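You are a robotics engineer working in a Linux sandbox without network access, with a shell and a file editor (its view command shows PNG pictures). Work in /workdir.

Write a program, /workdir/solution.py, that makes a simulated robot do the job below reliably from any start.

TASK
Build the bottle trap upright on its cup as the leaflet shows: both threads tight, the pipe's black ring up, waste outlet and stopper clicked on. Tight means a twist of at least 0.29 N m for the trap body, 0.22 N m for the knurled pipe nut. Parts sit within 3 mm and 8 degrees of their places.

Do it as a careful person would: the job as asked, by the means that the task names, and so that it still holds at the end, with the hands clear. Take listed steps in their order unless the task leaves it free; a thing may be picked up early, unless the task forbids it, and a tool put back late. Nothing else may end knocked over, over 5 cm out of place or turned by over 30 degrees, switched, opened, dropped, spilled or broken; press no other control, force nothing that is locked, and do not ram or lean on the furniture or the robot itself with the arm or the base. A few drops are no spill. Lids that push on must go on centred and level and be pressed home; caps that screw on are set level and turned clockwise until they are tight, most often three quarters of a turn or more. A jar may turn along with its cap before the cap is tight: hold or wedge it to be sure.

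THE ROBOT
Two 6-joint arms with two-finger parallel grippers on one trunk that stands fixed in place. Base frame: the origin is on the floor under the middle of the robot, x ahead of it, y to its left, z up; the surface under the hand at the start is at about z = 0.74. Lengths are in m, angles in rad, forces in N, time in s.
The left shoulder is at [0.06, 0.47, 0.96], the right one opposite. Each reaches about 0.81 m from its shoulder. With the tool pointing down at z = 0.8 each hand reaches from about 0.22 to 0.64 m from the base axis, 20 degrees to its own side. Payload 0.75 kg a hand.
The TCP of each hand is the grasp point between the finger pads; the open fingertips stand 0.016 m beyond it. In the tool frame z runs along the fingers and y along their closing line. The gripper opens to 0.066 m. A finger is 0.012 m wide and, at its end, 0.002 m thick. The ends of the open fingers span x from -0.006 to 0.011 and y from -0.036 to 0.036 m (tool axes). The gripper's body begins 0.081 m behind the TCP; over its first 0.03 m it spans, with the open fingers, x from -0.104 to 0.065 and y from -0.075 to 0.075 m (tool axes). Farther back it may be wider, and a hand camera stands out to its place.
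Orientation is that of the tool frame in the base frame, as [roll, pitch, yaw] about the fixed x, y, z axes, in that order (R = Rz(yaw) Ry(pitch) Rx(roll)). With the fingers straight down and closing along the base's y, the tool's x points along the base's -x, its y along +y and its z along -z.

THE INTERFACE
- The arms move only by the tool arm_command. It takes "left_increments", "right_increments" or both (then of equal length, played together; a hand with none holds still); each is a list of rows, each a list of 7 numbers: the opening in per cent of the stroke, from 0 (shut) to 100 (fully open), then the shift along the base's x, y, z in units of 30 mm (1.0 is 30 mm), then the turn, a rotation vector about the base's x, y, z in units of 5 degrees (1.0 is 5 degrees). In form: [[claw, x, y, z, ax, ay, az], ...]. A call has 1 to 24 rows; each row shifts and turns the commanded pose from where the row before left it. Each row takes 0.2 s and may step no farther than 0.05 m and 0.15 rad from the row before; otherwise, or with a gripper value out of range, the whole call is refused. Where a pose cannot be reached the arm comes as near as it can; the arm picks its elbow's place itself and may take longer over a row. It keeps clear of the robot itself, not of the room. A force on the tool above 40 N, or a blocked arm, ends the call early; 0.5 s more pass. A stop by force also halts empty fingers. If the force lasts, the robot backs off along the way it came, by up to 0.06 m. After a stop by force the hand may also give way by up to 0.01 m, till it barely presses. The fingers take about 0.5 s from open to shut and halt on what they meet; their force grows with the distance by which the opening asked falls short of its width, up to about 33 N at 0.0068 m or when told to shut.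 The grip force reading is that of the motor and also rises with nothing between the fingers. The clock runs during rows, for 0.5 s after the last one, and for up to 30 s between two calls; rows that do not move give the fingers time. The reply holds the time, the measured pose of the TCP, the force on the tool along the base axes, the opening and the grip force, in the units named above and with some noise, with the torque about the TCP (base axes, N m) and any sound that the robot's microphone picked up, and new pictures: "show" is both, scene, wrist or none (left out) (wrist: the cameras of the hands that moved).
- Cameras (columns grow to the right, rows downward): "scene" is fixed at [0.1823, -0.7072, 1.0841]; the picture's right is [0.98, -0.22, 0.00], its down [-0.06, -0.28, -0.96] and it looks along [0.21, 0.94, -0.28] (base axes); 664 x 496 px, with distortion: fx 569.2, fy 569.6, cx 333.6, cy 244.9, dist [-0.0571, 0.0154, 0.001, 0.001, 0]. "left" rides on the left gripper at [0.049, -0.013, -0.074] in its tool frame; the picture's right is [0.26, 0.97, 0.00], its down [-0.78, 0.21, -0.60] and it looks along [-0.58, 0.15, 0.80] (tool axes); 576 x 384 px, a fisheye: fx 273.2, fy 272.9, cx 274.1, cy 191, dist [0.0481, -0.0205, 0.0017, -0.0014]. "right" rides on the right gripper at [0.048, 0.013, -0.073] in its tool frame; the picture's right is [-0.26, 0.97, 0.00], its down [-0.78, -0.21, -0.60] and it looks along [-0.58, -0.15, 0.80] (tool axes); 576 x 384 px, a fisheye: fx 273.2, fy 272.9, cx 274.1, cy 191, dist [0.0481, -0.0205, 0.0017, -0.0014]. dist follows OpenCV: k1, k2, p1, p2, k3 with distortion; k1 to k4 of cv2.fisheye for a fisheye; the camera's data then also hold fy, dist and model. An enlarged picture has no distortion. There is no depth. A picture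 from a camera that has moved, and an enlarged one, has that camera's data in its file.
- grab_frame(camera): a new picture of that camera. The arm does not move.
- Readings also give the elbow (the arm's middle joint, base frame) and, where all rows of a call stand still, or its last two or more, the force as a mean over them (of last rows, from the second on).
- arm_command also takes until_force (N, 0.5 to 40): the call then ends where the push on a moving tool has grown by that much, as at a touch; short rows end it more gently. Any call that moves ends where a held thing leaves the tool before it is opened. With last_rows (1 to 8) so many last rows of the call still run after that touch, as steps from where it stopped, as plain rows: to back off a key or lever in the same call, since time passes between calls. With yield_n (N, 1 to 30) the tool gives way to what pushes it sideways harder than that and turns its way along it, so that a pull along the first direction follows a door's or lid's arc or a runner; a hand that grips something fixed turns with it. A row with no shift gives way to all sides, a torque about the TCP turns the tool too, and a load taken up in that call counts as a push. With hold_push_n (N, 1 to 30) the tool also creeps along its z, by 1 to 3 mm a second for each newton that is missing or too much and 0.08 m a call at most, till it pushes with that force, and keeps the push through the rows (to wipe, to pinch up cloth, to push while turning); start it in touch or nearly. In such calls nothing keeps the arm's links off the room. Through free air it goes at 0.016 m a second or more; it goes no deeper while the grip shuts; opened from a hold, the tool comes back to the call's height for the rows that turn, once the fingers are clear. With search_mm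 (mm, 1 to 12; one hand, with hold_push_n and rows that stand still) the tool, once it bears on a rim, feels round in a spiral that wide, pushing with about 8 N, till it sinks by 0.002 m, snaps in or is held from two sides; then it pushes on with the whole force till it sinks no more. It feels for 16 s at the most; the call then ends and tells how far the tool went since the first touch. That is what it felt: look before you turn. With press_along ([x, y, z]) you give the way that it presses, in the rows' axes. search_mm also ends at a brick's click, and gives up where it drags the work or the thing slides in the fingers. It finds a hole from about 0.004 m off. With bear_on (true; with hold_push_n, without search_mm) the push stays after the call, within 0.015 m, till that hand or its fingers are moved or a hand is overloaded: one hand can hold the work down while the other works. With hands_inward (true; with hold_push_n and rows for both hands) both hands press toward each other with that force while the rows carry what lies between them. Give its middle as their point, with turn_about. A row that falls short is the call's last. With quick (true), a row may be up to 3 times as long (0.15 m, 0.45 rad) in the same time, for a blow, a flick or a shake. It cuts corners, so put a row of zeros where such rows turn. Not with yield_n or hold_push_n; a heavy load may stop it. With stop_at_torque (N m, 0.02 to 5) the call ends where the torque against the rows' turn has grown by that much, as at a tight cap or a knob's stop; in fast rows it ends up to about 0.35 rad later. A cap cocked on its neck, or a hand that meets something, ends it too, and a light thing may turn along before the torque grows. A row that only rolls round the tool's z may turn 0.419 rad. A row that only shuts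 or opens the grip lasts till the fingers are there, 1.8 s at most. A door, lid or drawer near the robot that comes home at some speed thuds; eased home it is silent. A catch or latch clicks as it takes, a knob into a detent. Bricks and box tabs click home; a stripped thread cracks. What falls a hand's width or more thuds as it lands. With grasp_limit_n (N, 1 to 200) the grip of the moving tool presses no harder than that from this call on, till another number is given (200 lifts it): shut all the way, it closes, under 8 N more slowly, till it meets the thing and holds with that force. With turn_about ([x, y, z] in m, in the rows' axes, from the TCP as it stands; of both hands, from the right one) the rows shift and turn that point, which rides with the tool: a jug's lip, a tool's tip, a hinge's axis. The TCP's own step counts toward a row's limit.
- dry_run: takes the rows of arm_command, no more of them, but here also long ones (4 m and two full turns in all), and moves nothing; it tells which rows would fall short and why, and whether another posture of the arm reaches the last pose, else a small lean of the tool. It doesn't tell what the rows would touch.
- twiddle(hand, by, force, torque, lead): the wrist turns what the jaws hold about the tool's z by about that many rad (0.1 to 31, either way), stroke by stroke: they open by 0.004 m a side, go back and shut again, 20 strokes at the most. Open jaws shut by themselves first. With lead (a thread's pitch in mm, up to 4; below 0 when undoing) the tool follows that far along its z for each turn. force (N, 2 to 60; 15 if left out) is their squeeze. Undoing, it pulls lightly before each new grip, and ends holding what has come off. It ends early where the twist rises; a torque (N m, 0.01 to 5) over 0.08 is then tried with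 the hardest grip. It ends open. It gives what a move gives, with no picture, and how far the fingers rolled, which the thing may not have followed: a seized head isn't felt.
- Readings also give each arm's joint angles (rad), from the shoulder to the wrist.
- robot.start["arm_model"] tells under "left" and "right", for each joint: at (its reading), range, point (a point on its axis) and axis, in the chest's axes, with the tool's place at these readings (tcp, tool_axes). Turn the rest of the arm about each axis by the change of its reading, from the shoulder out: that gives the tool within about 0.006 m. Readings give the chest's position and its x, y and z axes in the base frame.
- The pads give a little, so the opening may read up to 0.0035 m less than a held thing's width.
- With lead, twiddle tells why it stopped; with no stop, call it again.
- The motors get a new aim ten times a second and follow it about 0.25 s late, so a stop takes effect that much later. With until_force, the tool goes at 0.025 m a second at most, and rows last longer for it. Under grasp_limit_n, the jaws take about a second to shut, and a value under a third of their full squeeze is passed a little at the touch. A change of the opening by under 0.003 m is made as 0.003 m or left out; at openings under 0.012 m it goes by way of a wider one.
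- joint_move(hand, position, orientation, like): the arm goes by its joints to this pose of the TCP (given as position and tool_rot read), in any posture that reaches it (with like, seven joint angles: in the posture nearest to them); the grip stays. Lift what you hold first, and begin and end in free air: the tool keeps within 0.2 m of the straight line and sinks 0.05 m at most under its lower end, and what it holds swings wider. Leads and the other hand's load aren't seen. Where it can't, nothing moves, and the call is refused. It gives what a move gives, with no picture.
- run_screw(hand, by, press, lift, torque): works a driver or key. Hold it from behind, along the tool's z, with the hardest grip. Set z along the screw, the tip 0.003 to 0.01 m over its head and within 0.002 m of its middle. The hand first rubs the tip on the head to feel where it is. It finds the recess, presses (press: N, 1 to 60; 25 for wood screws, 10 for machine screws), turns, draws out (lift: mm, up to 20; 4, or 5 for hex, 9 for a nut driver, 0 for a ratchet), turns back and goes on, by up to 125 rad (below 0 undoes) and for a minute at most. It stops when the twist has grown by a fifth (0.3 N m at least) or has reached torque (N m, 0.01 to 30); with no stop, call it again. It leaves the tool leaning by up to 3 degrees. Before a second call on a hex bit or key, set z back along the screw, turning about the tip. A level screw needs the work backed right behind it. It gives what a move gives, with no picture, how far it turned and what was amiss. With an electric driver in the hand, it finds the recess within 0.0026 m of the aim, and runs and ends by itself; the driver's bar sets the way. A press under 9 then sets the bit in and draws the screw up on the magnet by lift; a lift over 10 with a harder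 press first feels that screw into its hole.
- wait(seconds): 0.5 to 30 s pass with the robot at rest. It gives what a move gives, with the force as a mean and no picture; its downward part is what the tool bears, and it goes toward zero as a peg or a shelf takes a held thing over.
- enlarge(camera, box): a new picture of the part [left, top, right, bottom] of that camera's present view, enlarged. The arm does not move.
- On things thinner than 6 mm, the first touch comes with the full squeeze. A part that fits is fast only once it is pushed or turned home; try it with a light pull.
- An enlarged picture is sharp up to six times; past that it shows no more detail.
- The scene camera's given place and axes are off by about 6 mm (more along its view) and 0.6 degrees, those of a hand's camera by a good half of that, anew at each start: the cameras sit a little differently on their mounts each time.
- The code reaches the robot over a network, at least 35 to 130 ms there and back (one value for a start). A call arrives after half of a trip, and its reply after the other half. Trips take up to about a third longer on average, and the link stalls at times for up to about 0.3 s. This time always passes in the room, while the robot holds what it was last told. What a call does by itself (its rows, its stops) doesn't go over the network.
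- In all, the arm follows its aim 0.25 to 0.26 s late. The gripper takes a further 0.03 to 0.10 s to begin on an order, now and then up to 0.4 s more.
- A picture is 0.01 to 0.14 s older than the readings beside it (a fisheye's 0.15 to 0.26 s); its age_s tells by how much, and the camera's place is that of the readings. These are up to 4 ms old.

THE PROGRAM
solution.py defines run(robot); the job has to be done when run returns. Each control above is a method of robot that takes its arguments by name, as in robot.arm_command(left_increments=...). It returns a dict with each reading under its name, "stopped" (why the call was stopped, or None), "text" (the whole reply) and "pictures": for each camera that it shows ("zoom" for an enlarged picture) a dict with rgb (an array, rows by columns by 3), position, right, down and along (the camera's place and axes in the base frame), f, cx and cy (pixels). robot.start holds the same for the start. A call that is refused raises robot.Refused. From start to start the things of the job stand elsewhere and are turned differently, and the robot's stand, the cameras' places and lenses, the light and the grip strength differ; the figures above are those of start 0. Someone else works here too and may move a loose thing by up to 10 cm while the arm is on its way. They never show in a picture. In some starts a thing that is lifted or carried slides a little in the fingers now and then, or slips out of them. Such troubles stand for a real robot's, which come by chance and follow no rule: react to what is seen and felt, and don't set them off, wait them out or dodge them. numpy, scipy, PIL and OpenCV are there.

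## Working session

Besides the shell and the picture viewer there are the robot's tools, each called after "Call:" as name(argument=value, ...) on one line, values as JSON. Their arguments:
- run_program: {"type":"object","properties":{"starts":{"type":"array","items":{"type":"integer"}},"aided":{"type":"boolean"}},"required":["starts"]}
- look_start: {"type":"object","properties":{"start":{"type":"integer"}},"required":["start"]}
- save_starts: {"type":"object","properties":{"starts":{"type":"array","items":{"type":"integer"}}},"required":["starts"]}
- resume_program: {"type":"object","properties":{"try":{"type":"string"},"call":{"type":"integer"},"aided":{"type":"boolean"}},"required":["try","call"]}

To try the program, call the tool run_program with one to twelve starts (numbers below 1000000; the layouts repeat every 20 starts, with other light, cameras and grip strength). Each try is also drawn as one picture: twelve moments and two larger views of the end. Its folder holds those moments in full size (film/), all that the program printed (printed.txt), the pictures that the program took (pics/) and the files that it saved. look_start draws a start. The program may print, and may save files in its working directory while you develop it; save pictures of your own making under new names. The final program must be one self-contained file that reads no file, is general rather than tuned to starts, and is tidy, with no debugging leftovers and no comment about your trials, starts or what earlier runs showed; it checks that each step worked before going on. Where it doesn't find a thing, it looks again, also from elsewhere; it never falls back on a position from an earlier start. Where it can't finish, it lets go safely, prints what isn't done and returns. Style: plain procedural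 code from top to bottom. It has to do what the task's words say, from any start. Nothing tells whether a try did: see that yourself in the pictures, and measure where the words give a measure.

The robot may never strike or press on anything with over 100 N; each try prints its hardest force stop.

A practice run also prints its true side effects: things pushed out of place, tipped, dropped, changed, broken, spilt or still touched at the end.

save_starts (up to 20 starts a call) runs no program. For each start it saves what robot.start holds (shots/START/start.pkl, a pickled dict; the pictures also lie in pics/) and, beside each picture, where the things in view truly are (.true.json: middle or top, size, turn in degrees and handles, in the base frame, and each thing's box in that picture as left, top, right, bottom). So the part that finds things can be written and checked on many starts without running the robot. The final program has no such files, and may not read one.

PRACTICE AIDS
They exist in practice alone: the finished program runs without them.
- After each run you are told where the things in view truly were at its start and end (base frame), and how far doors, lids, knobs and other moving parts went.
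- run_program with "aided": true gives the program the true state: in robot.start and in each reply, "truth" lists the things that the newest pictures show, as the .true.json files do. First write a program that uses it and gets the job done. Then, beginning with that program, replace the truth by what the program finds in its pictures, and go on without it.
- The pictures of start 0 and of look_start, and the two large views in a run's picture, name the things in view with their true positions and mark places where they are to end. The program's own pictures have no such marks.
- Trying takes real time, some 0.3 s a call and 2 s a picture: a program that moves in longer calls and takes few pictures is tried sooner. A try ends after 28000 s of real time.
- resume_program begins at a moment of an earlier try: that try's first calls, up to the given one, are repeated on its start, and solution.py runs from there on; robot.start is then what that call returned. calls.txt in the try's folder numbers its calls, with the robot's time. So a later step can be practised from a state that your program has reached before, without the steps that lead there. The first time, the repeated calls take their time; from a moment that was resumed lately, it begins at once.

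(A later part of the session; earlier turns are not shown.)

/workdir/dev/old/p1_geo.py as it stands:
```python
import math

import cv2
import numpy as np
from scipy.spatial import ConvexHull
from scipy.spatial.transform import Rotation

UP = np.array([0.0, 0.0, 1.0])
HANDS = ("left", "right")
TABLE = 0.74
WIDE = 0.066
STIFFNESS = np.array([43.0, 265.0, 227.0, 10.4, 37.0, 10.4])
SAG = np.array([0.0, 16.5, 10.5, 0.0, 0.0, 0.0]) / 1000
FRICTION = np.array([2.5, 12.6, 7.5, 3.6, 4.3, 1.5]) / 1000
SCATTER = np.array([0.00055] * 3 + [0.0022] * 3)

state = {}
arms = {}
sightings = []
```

```bash
cd /workdir; ls dev runs | head -100; wc -l dev/p*.py dev/dbg.py
```

```text
dev:
a1.py
a10.py
a11.py
a2.py
a3.py
a4.py
a5.py
a6.py
a7.py
a8.py
a9.py
b1.py
b2.py
b3.py
b4.py
b5.py
c1.py
c2.py
d0.py
d1.py
d2.py
d3.py
d4.py
dbg.py
e1.py
e10.py
e11.py
e12.py
e13.py
e14.py
e15.py
e16.py
e17.py
e18.py
e19.py
e2.py
e20.py
e21.py
e22.py
e3.py
e4.py
e5.py
e6.py
e7.py
e8.py
e9.py
explib.py
fingers.pkl
fit0.py
fits004.pkl
fits005.pkl
kin.py
last.sh
lib.py
m1.py
mk.sh
mot.py
old
p1_geo.py
p2_shapes.py
p3_vis.py
p4_mot.py
p5_see.py
p6_job.py
param_shapes.py
s1.py
shapes.py
sheet.py
showfits.py
sim.py
sym.pkl
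vis.py
vis_old.py
x1.py
x2.py
x3.py

runs:
002_start0
003_start0
004_start0
005_start3
006_start0
007_start0
008_start0
009_start0
010_start0
011_start0
012_start0
013_start0
014_start0
015_start0
015_start3
015_start7
016_start0
017_start0
018_start0
019_start0
020_start0
   24 dev/p1_geo.py
   76 dev/p2_shapes.py
  305 dev/p3_vis.py
  266 dev/p4_mot.py
  179 dev/p5_see.py
  495 dev/p6_job.py
   15 dev/param_shapes.py
   77 dev/dbg.py
 1437 total
```

```bash
cd /workdir; cat dev/p1_geo.py dev/p2_shapes.py dev/p3_vis.py
```

```text
import math

import cv2
import numpy as np
from scipy.spatial import ConvexHull
from scipy.spatial.distance import cdist
from scipy.spatial.transform import Rotation

UP = np.array([0.0, 0.0, 1.0])
HANDS = ("left", "right")
TABLE = 0.74
TRAY_RIM = 0.751
TRUNK_EDGE = np.array([0.176, 0.835])
WIDE = 0.066
TCP = np.zeros(3)
STIFFNESS = np.array([43.0, 265.0, 227.0, 10.4, 37.0, 10.4])
SAG = np.array([0.0, 16.5, 10.5, 0.0, 0.0, 0.0]) / 1000
FRICTION = np.array([2.5, 12.6, 7.5, 3.6, 4.3, 1.5]) / 1000
SCATTER = np.array([0.00055] * 3 + [0.0022] * 3)

state = {}
arms = {}
things = {}
sightings = []

# Half cross-sections of the parts as (radius, height, marks) in mm. R marks a rim that shows as an edge,
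# S a face that gives a silhouette.
SECTIONS = {
    "cup": [(0, 0, ""), (25.3, 0, ""), (26.2, 0.8, "RS"), (26.2, 41.4, ""), (27, 41.4, "RS"), (27, 44.6, "R"), (22.5, 44.6, "RS"), (22.5, 59, "R"), (21.5, 60, "R"), (19.5, 60, "R"), (19.5, 40.9, "R"), (22, 40.9, ""), (22, 4.7, "R"), (0, 4.7, "")],
    "seal": [(23.7, 0, "R"), (26.5, 0, ""), (27, 0.5, "RS"), (27, 4.6, "R"), (26.6, 5, ""), (23.7, 5, "R")],
    "washer": [(17.1, 0, "R"), (19.6, 0, ""), (20, 0.4, "RS"), (20, 5.5, "R"), (19.5, 6, ""), (17.1, 6, "R")],
    "body": [(23.5, 0, ""), (25.3, 0, ""), (26.8, 1.5, "RS"), (26.8, 17.1, "R"), (25, 17.1, "S"), (25, 60.3, "R"), (23, 62.9, ""), (20, 62.9, "RS"), (20, 75.2, "R"), (19.2, 76, "R"), (17.2, 76, "R"), (17.2, 61.9, "R"), (21, 61.9, ""), (21, 17, ""), (23.5, 17, "")],
    "spout": [(12.3, 20, ""), (15.9, 20, "S"), (15.9, 55, "R"), (12.3, 55, "R")],
    "pipe": [(12.8, 0, ""), (14.8, 0, ""), (16, 1.2, "RS"), (16, 89, "RS"), (16, 94.6, "RS"), (16, 98.6, "R"), (14.8, 100, "R"), (12.8, 100, "R")],
    "nut": [(21.4, 0, "R"), (25, 0, "RS"), (25, 18.6, "R"), (23.5, 20.2, "R"), (16.6, 20.2, "R"), (16.6, 16.9, "R"), (21.4, 16.9, "")],
    "outlet": [(16.5, 0, ""), (20.2, 0, ""), (20.5, 0.4, "RS"), (20.5, 37.3, ""), (29, 37.3, "RS"), (29, 38.7, "R"), (27.8, 40, "R"), (18.4, 40, "R"), (16.9, 37.1, "R"), (16.9, 17.2, ""), (11.8, 17.2, "R"), (11.8, 14.4, "R"), (16.5, 14.4, "")],
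    "sieve": [(0, 0, ""), (15.3, 0, ""), (16.2, 0.9, "RS"), (16.2, 10.9, "R"), (12.4, 10.9, "R"), (12.4, 2, ""), (4.5, 2, "S"), (4.5, 32.9, "R"), (3.5, 34, "R"), (0, 34, "")],
    "stopper": [(0, 8, ""), (5, 8, ""), (5, 0, ""), (11.4, 0, ""), (11.9, 0.5, "RS"), (11.9, 8, ""), (26.7, 8, ""), (27, 8.3, "RS"), (27, 14.2, "RS"), (22, 15.9, "S"), (16, 17.4, "S"), (9, 18.5, "S"), (0, 19, "")],
}
PROFILES = {name: np.array([corner[:2] for corner in section]) / 1000 for name, section in SECTIONS.items()}
EXTENTS = {name: profile.max(0) for name, profile in PROFILES.items()}
SPOUT_HEIGHT = 0.0408
TRAY_HALF = np.array([0.14, 0.095])

# The colour of a part on circles of its skin, given as (radius, height) in mm.
COLOURS = {
    "seal": ("black", [(27.1, 2.5), (25.3, 5.1)]),
    "washer": ("blue", [(20.1, 3), (18.4, 6.1)]),
    "pipe": ("black", [(16.1, 92)]),
    "sieve": ("green", [(4.6, 30), (14.3, 11)]),
}
LOOKALIKES = {"cup": ("body", "nut"), "body": ("cup",), "nut": ("cup", "outlet", "stopper"), "outlet": ("nut", "stopper"), "stopper": ("nut", "outlet", "cup")}

# Boxes that make up a hand behind its fingers, as ranges of x, y and z in tool axes: the two cameras, the rail and the wrist.
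HAND_BOXES = (((49, 68), (-25, 25), (-90, -68)), ((-104, -25), (-25, 25), (-140, -100)), ((-18, 30), (-77, 77), (-103, -81)), ((-25, 25), (-25, 25), (-230, -130)))
HAND_BODY = np.vstack([np.stack(np.meshgrid(*(np.linspace(low, high, (high - low) // 26 + 2) for low, high in box)), -1).reshape(-1, 3) for box in HAND_BOXES]) / 1000

# How each part is held: by which hand, the point of the tool that goes to the part's axis, its height on the part,
# the opening round the part before and after, and the opening read in the grip. Rings are taken by their wall.
GRIPS = {
    "cup": {"hand": "left", "point": (0.0034, 0, 0.016), "height": 0.049, "open": WIDE, "gap": 0.044},
    "body": {"hand": "left", "point": (0, 0, 0.016), "height": 0.0655, "open": WIDE, "gap": 0.039},
    "washer": {"hand": "left", "point": (0.0034, -0.01855, 0.016), "height": 0.0025, "open": 0.016, "gap": 0.003},
    "seal": {"hand": "left", "point": (0.0034, -0.0252, 0.016), "height": 0.002, "open": 0.016, "gap": 0.0036},
    "sieve": {"hand": "right", "point": (0.0034, 0, 0.011), "height": 0.029, "open": 0.02, "gap": 0.008},
    "nut": {"hand": "right", "point": (0.0034, 0, 0.010), "height": 0.012, "open": WIDE, "gap": 0.0486},
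    "outlet": {"hand": "right", "point": (0.0034, 0, 0.008), "height": 0.038, "open": WIDE, "gap": 0.056},
    "pipe": {"hand": "right", "point": (0.0034, 0, 0.010), "height": 0.045, "open": WIDE, "gap": 0.030},
    "stopper": {"hand": "right", "point": (0.0034, 0, 0.010), "height": 0.011, "open": WIDE, "gap": 0.0525},
}
FLOORS = {**dict.fromkeys(GRIPS, TABLE + 0.005), "cup": TABLE, "seal": TABLE + 0.013, "washer": TABLE + 0.013}
SURVEY = {
    "left": ((0.32, 0.36), (0.30, 0.18), (0.45, 0.42), (0.45, 0.12), (0.42, 0.28)),
    "right": ((0.31, -0.1), (0.31, 0.06), (0.45, -0.05), (0.30, -0.22), (0.45, -0.2)),
}

# The right hand holds the cup against the twist from the side, low and tilted.
HOLD_POINT = np.array([0.0034, 0, 0.013])
HOLD_TILT = math.radians(61)
HOLD_HEIGHT = 0.036

# Heights of each part's foot above the table: where it must be centred to go on, where it is let go, where it comes
# to rest and how much higher it may stay, and where it ends once it is screwed or clicked home.
FITS_AT = {
    "seal": {"mouth": 0.060, "release": 0.0595, "rest": 0.0446, "slack": 0.008, "home": 0.0446},
    "body": {"mouth": 0.060, "release": 0.0555, "rest": 0.0555, "slack": 0.0025, "home": 0.050},
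    "pipe": {"mouth": 0.126, "release": 0.090, "rest": 0.069, "slack": 0.003, "home": 0.069},
    "washer": {"mouth": 0.169, "release": 0.1685, "rest": 0.126, "slack": 0.02, "home": 0.126},
    "nut": {"mouth": 0.152, "release": 0.124, "rest": 0.122, "slack": 0.004, "home": 0.1159},
    "outlet": {"mouth": 0.169, "release": 0.158, "rest": 0.156, "slack": 0.003, "home": 0.155},
    "sieve": {"mouth": 0.195, "release": 0.176, "rest": 0.1722, "slack": 0.003, "home": 0.1722},
    "stopper": {"mouth": 0.206, "release": 0.2005, "rest": 0.199, "slack": 0.003, "home": 0.198},
}
# For the threads: the twist they need, and the fingertips' height on the part that is turned and the opening there.
THREADS = {"body": {"twist": 0.29, "height": 0.0655, "gap": 0.039}, "nut": {"twist": 0.22, "height": 0.007, "gap": 0.0484}}
PITCH = 0.002
STROKE = 5.8
TIPS = np.array([0.0, 0.0, 0.016])
# The opening with which the fingertips press on the parts that click.
CLICKS = {"outlet": 0.045, "stopper": 0.012}

# Corners of a finger in tool axes, y counted from its side of the gap.
FINGER = np.array([[x, y, z] for z, xs, ys in ((16, (-1.5, 8.3), (0, 1.9)), (-14, (-12, 14.4), (2.9, 15)), (-45, (-23, 28), (5.9, 29)), (-85, (-25, 25), (9, 30))) for x in xs for y in ys]) / 1000
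FINGER_FACES = np.unique(ConvexHull(FINGER).equations.round(6), axis=0)
FINGER_EDGES = ((3, 7), (2, 0), (0, 4))


def unit(vector):
    return np.asarray(vector, float) / np.linalg.norm(vector)


def heading(angle):
    return np.array([math.cos(angle), math.sin(angle), 0.0])


def turn(vector):
    return Rotation.from_rotvec(vector).as_matrix()


def turn_between(a, b):
    return Rotation.from_matrix(b @ a.T).as_rotvec()


def nearest_rotation(matrix):
    u, _, vt = np.linalg.svd(matrix)
    return u @ vt


def across(axis, hint):
    first = hint - axis * (hint @ axis)
    first = unit(first if np.linalg.norm(first) > 1e-9 else np.cross(axis, [0.6, 0.8, 0.0]))
    return first, np.cross(axis, first)


def project(view, points):
    local = (np.asarray(points) - view["at"]) @ view["axes"]
    x, y, z = local[..., 0], local[..., 1], local[..., 2]
    if view.get("model") == "fisheye":
        radius = np.hypot(x, y) + 1e-12
        angle = np.arctan2(radius, z)
        k, a2 = view["dist"], angle * angle
        scale = angle * (1 + a2 * (k[0] + a2 * (k[1] + a2 * (k[2] + a2 * k[3])))) / radius
    else:
        scale = 1 / np.maximum(z, 1e-4)
    return np.stack([view["cx"] + view["f"] * scale * x, view["cy"] + view.get("fy", view["f"]) * scale * y], -1)


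def make_view(picture, at, axes, fingers=()):
    smooth = cv2.GaussianBlur(np.sqrt(picture["rgb"].astype(np.float32) + 8) * 16, (0, 0), 0.9)
    return {**picture, "at": at, "axes": axes, "fingers": fingers, "smooth": smooth}


def inside(view, pixels, margin=4):
    height, width = view["rgb"].shape[:2]
    return (pixels[..., 0] > margin) & (pixels[..., 0] < width - margin) & (pixels[..., 1] > margin) & (pixels[..., 1] < height - margin)


def behind_fingers(view, points):
    hit = np.zeros(len(points), bool)
    for origin, axes in view["fingers"]:
        normals = FINGER_FACES[:, :3] @ axes.T
        start = normals @ (view["at"] - origin) + FINGER_FACES[:, 3] - 0.0007
        rate = (points - view["at"]) @ normals.T
        crossing = -start / np.where(np.abs(rate) < 1e-12, 1e-12, rate)
        enter, leave = np.where(rate < 0, crossing, 0).max(1), np.where(rate >= 0, crossing, 1).min(1)
        hit |= enter < np.minimum(leave, 1)
    return hit


def behind_part(name, base, axis, eye, points):
    """Which points a turned part hides from the eye."""
    profile = PROFILES[name]
    start, ray = points - base, eye - points
    z0, dz = start @ axis, ray @ axis
    a = (ray * ray).sum(1) - dz * dz
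    b = (start * ray).sum(1) - z0 * dz
    c = (start * start).sum(1) - z0 * z0
    r1, z1 = profile[:, :1], profile[:, 1:]
    r2, z2 = np.roll(r1, -1, 0), np.roll(z1, -1, 0)
    rise = np.where(np.abs(z2 - z1) < 2e-6, 2e-6, z2 - z1)
    slope = (r2 - r1) / rise
    r0, dr = r1 + slope * (z0 - z1), slope * dz
    qa, qb, qc = a - dr * dr, b - r0 * dr, c - r0 * r0
    disc = qb * qb - qa * qc
    root = np.sqrt(np.maximum(disc, 0))
    hit = np.zeros(len(points), bool)
    for sign in (-1, 1):
        t = (-qb + sign * root) / np.where(np.abs(qa) < 1e-14, 1e-14, qa)
        share = (z0 + t * dz - z1) / rise
        hit |= ((disc > 0) & (t > 0) & (t < 1) & (share >= 0) & (share <= 1)).any(0)
    return hit


def part_edges(name, base, axis, eye, spacing):
    """Points and tangents on the rims and the silhouette of a turned part."""
    profile = PROFILES[name]
    e1, e2 = across(axis, eye - base)
    far, high = (eye - base) @ e1, (eye - base) @ axis
    step = np.roll(profile, -1, 0) - profile
    normal = np.stack([step[:, 1], -step[:, 0]], 1) / np.linalg.norm(step, axis=1)[:, None]
    rows = [np.zeros((0, 10))]
    for i, (_, _, marks) in enumerate(SECTIONS[name]):
        (r, z), (nr, nz) = profile[i], normal[i]
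        if "R" in marks:
            count = max(16, int(2 * math.pi * r / spacing))
            phi = (np.arange(count) + 0.5) * 2 * math.pi / count
            rows.append(np.stack(np.broadcast_arrays(phi, r, z, *unit(normal[i] + normal[i - 1]), 1.0, 0.0, 0.0, i, 0.0), 1))
        if "S" in marks and abs(cosine := (r - nz * (high - z) / nr) / max(far, 1e-6)) < 0.97:
            length = np.linalg.norm(step[i])
            count = max(1, int(length / spacing))
            share = np.tile((np.arange(count) + 0.5) / count, 2)
            phi = np.repeat([1, -1], count) * math.acos(cosine)
            rows.append(np.stack(np.broadcast_arrays(phi, r + share * step[i, 0], z + share * step[i, 1], nr, nz, 0.0, *step[i] / length, i, share), 1))
    phi, r, z, nr, nz, tphi, tr, tz, corner, share = np.vstack(rows).T[:, :, None]
    radial = np.cos(phi) * e1 + np.sin(phi) * e2
    return base + r * radial + z * axis, tphi * np.cross(axis, radial) + tr * radial + tz * axis, nr * radial + nz * axis, np.hstack([corner, share, radial])


def solids(thing):
    """The turned solids of a thing: name, foot and axis of each."""
    found = [(name, thing["base"] + height * thing["axis"], thing["axis"]) for name, height in thing["parts"].items()]
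    if "body" in thing["parts"] and thing.get("spout") is not None:
        found.append(("spout", thing["base"] + (thing["parts"]["body"] + SPOUT_HEIGHT) * thing["axis"], across(thing["axis"], thing["spout"])[0]))
    return found


def in_sight(view, points, things):
    seen = inside(view, project(view, points)) & ~behind_fingers(view, points)
    for thing in things:
        for solid in solids(thing):
            seen[seen] = ~behind_part(*solid, view["at"], points[seen])
    return seen


def outline(view, thing, spacing, others=()):
    """The edge points of a thing that the camera sees, with their tangents."""
    points, tangents, outward, _ = map(np.vstack, zip(*(part_edges(*solid, view["at"], spacing) for solid in solids(thing))))
    seen = in_sight(view, points + 1e-4 * outward, [thing, *others])
    return points[seen], tangents[seen]


def edge_normals(view, points, tangents):
    pixels = project(view, points)
    along = project(view, points + 1e-4 * tangents) - pixels
    along /= np.linalg.norm(along, axis=-1)[..., None] + 1e-12
    return pixels, np.stack([-along[..., 1], along[..., 0]], -1)


def find_edges(view, pixels, normals, reach):
    """Offsets and strengths of the strongest edges on the normal through each pixel."""
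    offsets = np.arange(-reach - 2, reach + 3, dtype=float)
    line = 0
    for side in (-2, 0, 2):
        at = (pixels + side * normals[:, ::-1] * [1, -1])[:, None] + offsets[:, None] * normals[:, None]
        line = line + cv2.remap(view["smooth"], at.astype(np.float32), None, cv2.INTER_LINEAR, borderMode=cv2.BORDER_REPLICATE) / 3
    slope = np.linalg.norm(line[:, 2:] - line[:, :-2], axis=2) / 2
    before, here, after = slope[:, :-2], slope[:, 1:-1], slope[:, 2:]
    peak = np.where((here > before) & (here >= after), here, 0)
    shift = offsets[2:-2] + np.clip(0.5 * (before - after) / np.minimum(before - 2 * here + after, -1e-9), -0.5, 0.5)
    best = np.argsort(-peak, 1)[:, :5]
    peak = np.take_along_axis(peak, best, 1)
    return np.take_along_axis(shift, best, 1), peak ** 2 / (peak ** 2 + 1.5 ** 2)


def edge_field(view, blur):
    """Smoothed edge direction of each pixel as a double-angle vector."""
    gx = cv2.Sobel(view["smooth"], cv2.CV_32F, 1, 0) / 8
    gy = cv2.Sobel(view["smooth"], cv2.CV_32F, 0, 1) / 8
    xx, yy, xy = (gx * gx).sum(2), (gy * gy).sum(2), (gx * gy).sum(2)
    return cv2.GaussianBlur(np.dstack([xx - yy, 2 * xy]) / (xx + yy + 14)[..., None], (0, 0), blur)


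def edge_score(field, pixels, normals):
    value = cv2.remap(field, pixels.astype(np.float32), None, cv2.INTER_LINEAR)
    nx, ny = normals[..., 0], normals[..., 1]
    return (value[..., 0] * (nx * nx - ny * ny) + value[..., 1] * 2 * nx * ny).mean(-1)


def snap(view, points, tangents, centre, blur, stiffness, pull):
    """The shift and turn about centre that lay model edges on the picture's edges, and the share that match."""
    pixels, normals = edge_normals(view, points, tangents)
    offsets, strengths = find_edges(view, pixels, normals, int(3 * blur + 2))
    slope = np.stack([((project(view, points + 1e-5 * e) - pixels) * normals).sum(1) / 1e-5 for e in np.eye(3)], 1)
    jacobian = np.hstack([slope, np.cross(points - centre, slope)])
    move = np.zeros(6)
    for _ in range(6):
        belief = strengths * np.exp(-0.5 * ((offsets - (jacobian @ move)[:, None]) / blur) ** 2)
        belief /= (belief.sum(1)[:, None] + 0.15) * blur ** 2
        move = np.linalg.solve(jacobian.T @ (belief.sum(1)[:, None] * jacobian) + np.diag(stiffness), jacobian.T @ (belief * offsets).sum(1) + stiffness * pull)
    return move, (strengths * np.exp(-0.5 * ((offsets - (jacobian @ move)[:, None]) / 1.2) ** 2)).max(1).mean()


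def height_of(thing):
    return max(height + EXTENTS[name][1] for name, height in thing["parts"].items())


def refine(view, thing, others=(), blurs=(5, 3, 2, 1.3, 1, 1), lean=0.05):
    thing, upright = {**thing, "match": 0.0}, thing["axis"]
    stiffness = np.array([1e4, 1e4, 1e4, *[10 / lean ** 2] * 3])
    for blur in blurs:
        points, tangents = outline(view, thing, 0.001, others)
        if len(points) < 30:
            return {**thing, "match": 0.0}
        centre = points.mean(0)
        move, thing["match"] = snap(view, points, tangents, centre, blur, stiffness, np.r_[0, 0, 0, np.cross(thing["axis"], upright)])
        thing["base"], thing["axis"] = centre + move[:3] + turn(move[3:]) @ (thing["base"] - centre), turn(move[3:]) @ thing["axis"]
    return thing


def fit(view, thing, others=(), span=0.012, depth=0.012, lean=0.05):
    """The place and axis near the given ones at which a thing best matches the picture."""
    points, tangents = outline(view, thing, 0.003, others)
    if len(points) < 10:
        return {**thing, "match": 0.0}
    ray = points.mean(0) - view["at"]
    e1, e2 = across(unit(ray), view["axes"][:, 0])
    field = edge_field(view, max(1, 0.0006 * view["f"] / np.linalg.norm(ray)))
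    grid = np.arange(-span, span + 1e-9, 0.001)
    plane = (grid[:, None, None] * e1 + grid[:, None] * e2).reshape(-1, 3)
    starts = []
    for deep in np.linspace(-depth, depth, 2 * math.ceil(depth / 0.004) + 1):
        shifts = plane + deep * unit(ray)
        scores = edge_score(field, *edge_normals(view, points + shifts[:, None], tangents))
        starts.append((scores.max(), shifts[scores.argmax()]))
    starts.sort(key=lambda start: -start[0])
    return max((refine(view, {**thing, "base": thing["base"] + shift}, others, lean=lean) for _, shift in starts[:4]), key=lambda found: found["match"])


def find_mount(picture, at, axes, gap):
    """Where a hand's camera sits in tool axes, from the edges of the fingers in its picture."""
    view = make_view(picture, at, axes)
    share = np.linspace(0.08, 0.92, 16)[:, None]
    edges = [((FINGER[a] + [0, gap / 2, 0]) * [1, side, 1], (FINGER[b] - FINGER[a]) * [1, side, 1]) for side in (-1, 1) for a, b in FINGER_EDGES]
    points = np.vstack([start + share * way for start, way in edges])
    tangents = np.repeat([unit(way) for _, way in edges], len(share), 0)
    grid = np.arange(-0.0105, 0.011, 0.00075)
    shifts = np.stack(np.meshgrid(grid, grid, grid), -1).reshape(-1, 3)
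    view["at"] = at - shifts[edge_score(edge_field(view, 2.0), *edge_normals(view, points + shifts[:, None], tangents)).argmax()]
    for blur in (3, 2, 1, 1):
        seen = inside(view, project(view, points))
        move, match = snap(view, points[seen], tangents[seen], view["at"], blur, np.array([1e4] * 3 + [1e9] * 3), np.zeros(6))
        view["at"] = view["at"] - move[:3]
    return view["at"], match


def candidates(view, thing, spot):
    """The places on a thing's floor, round a spot, where its outline matches the picture best."""
    field = edge_field(view, 1.0)
    fine, coarse = np.arange(-0.019, 0.02, 0.002), np.arange(-0.28, 0.29, 0.04)
    shifts = np.stack(np.meshgrid(fine, fine, [0.0]), -1).reshape(-1, 3)
    cells = np.stack(np.meshgrid(spot[0] + coarse, spot[1] + coarse, thing["base"][2]), -1).reshape(-1, 3)
    cells = cells[(cells[:, 0] > 0.19) & (cells[:, 0] < 0.63)]
    scored = []
    for cell in cells[inside(view, project(view, cells + UP * height_of(thing) / 2))]:
        points, tangents = outline({**view, "fingers": ()}, {**thing, "base": cell}, 0.004)
        if len(points) >= 15:
            scores = edge_score(field, project(view, points + shifts[:, None]), edge_normals(view, points, tangents)[1])
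            if in_sight(view, points + shifts[scores.argmax()], []).mean() > 0.75:
                scored.append((scores.max(), cell + shifts[scores.argmax()]))
    places = []
    for score, place in sorted(scored, key=lambda pair: -pair[0]):
        if score > 0.28 and all(np.linalg.norm(place - other) > 0.02 for other in places):
            places.append(place)
    return places


def colour_fits(view, thing, others=()):
    """Whether a part has its own colour where the picture shows it."""
    name = next(iter(thing["parts"]))
    if name not in COLOURS:
        return True
    colour, circles = COLOURS[name]
    e1, e2 = across(thing["axis"], view["at"] - thing["base"])
    points = np.array([thing["base"] + (r * (math.cos(angle) * e1 + math.sin(angle) * e2) + z * thing["axis"]) / 1000 for r, z in circles for angle in np.arange(0, 6.28, 0.1)])
    points = points[in_sight(view, points, [thing, *others])]
    if len(points) < 5:
        return False
    columns, rows = project(view, points).round().astype(int).T
    red, green, blue = np.median(view["rgb"][rows, columns], 0)
    return {"black": green < 0.55 * np.percentile(view["rgb"][..., 1], 80), "blue": blue > 1.1 * red, "green": green > 1.08 * max(red, blue)}[colour]


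def find_spout(view, body, others):
    """The angle at which the body's spout points."""
    field = edge_field(view, 0.0012 * view["f"] / np.linalg.norm(body["base"] - view["at"]))
    angles, merits = np.arange(0, 2 * math.pi, 0.06), []
    for angle in angles:
        points, tangents = outline(view, {**body, "spout": heading(angle)}, 0.002, others)
        merits.append((edge_score(field, *edge_normals(view, points, tangents)) - 0.15) * len(points) if len(points) else 0)
    return angles[np.argmax(merits)]


def find_tray(views, near):
    """The middle and the two level axes of the tray whose rim matches these pictures best."""
    grid, share = np.arange(-0.05, 0.051, 0.004), np.linspace(-0.85, 0.85, 12)[:, None]
    middles = np.stack(np.meshgrid(near[0] + grid, near[1] + grid, TRAY_RIM), -1).reshape(-1, 3)
    fields, found = [edge_field(view, 2.0) for view in views], []
    for angle in np.arange(0, math.pi, 0.035):
        axes = np.array([heading(angle), heading(angle + math.pi / 2)])
        halves = axes * TRAY_HALF[:, None]
        points = np.vstack([side * halves[k] + share * halves[1 - k] for k in (0, 1) for side in (-1, 1)])
        tangents = np.repeat(axes[::-1], 2 * len(share), 0)
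        scores = sum(edge_score(field, project(view, middles[:, None] + points), edge_normals(view, middles.mean(0) + points, tangents)[1]) for view, field in zip(views, fields))
        found.append((scores.max(), middles[scores.argmax()], axes))
    return max(found, key=lambda tray: tray[0])[1:]
```

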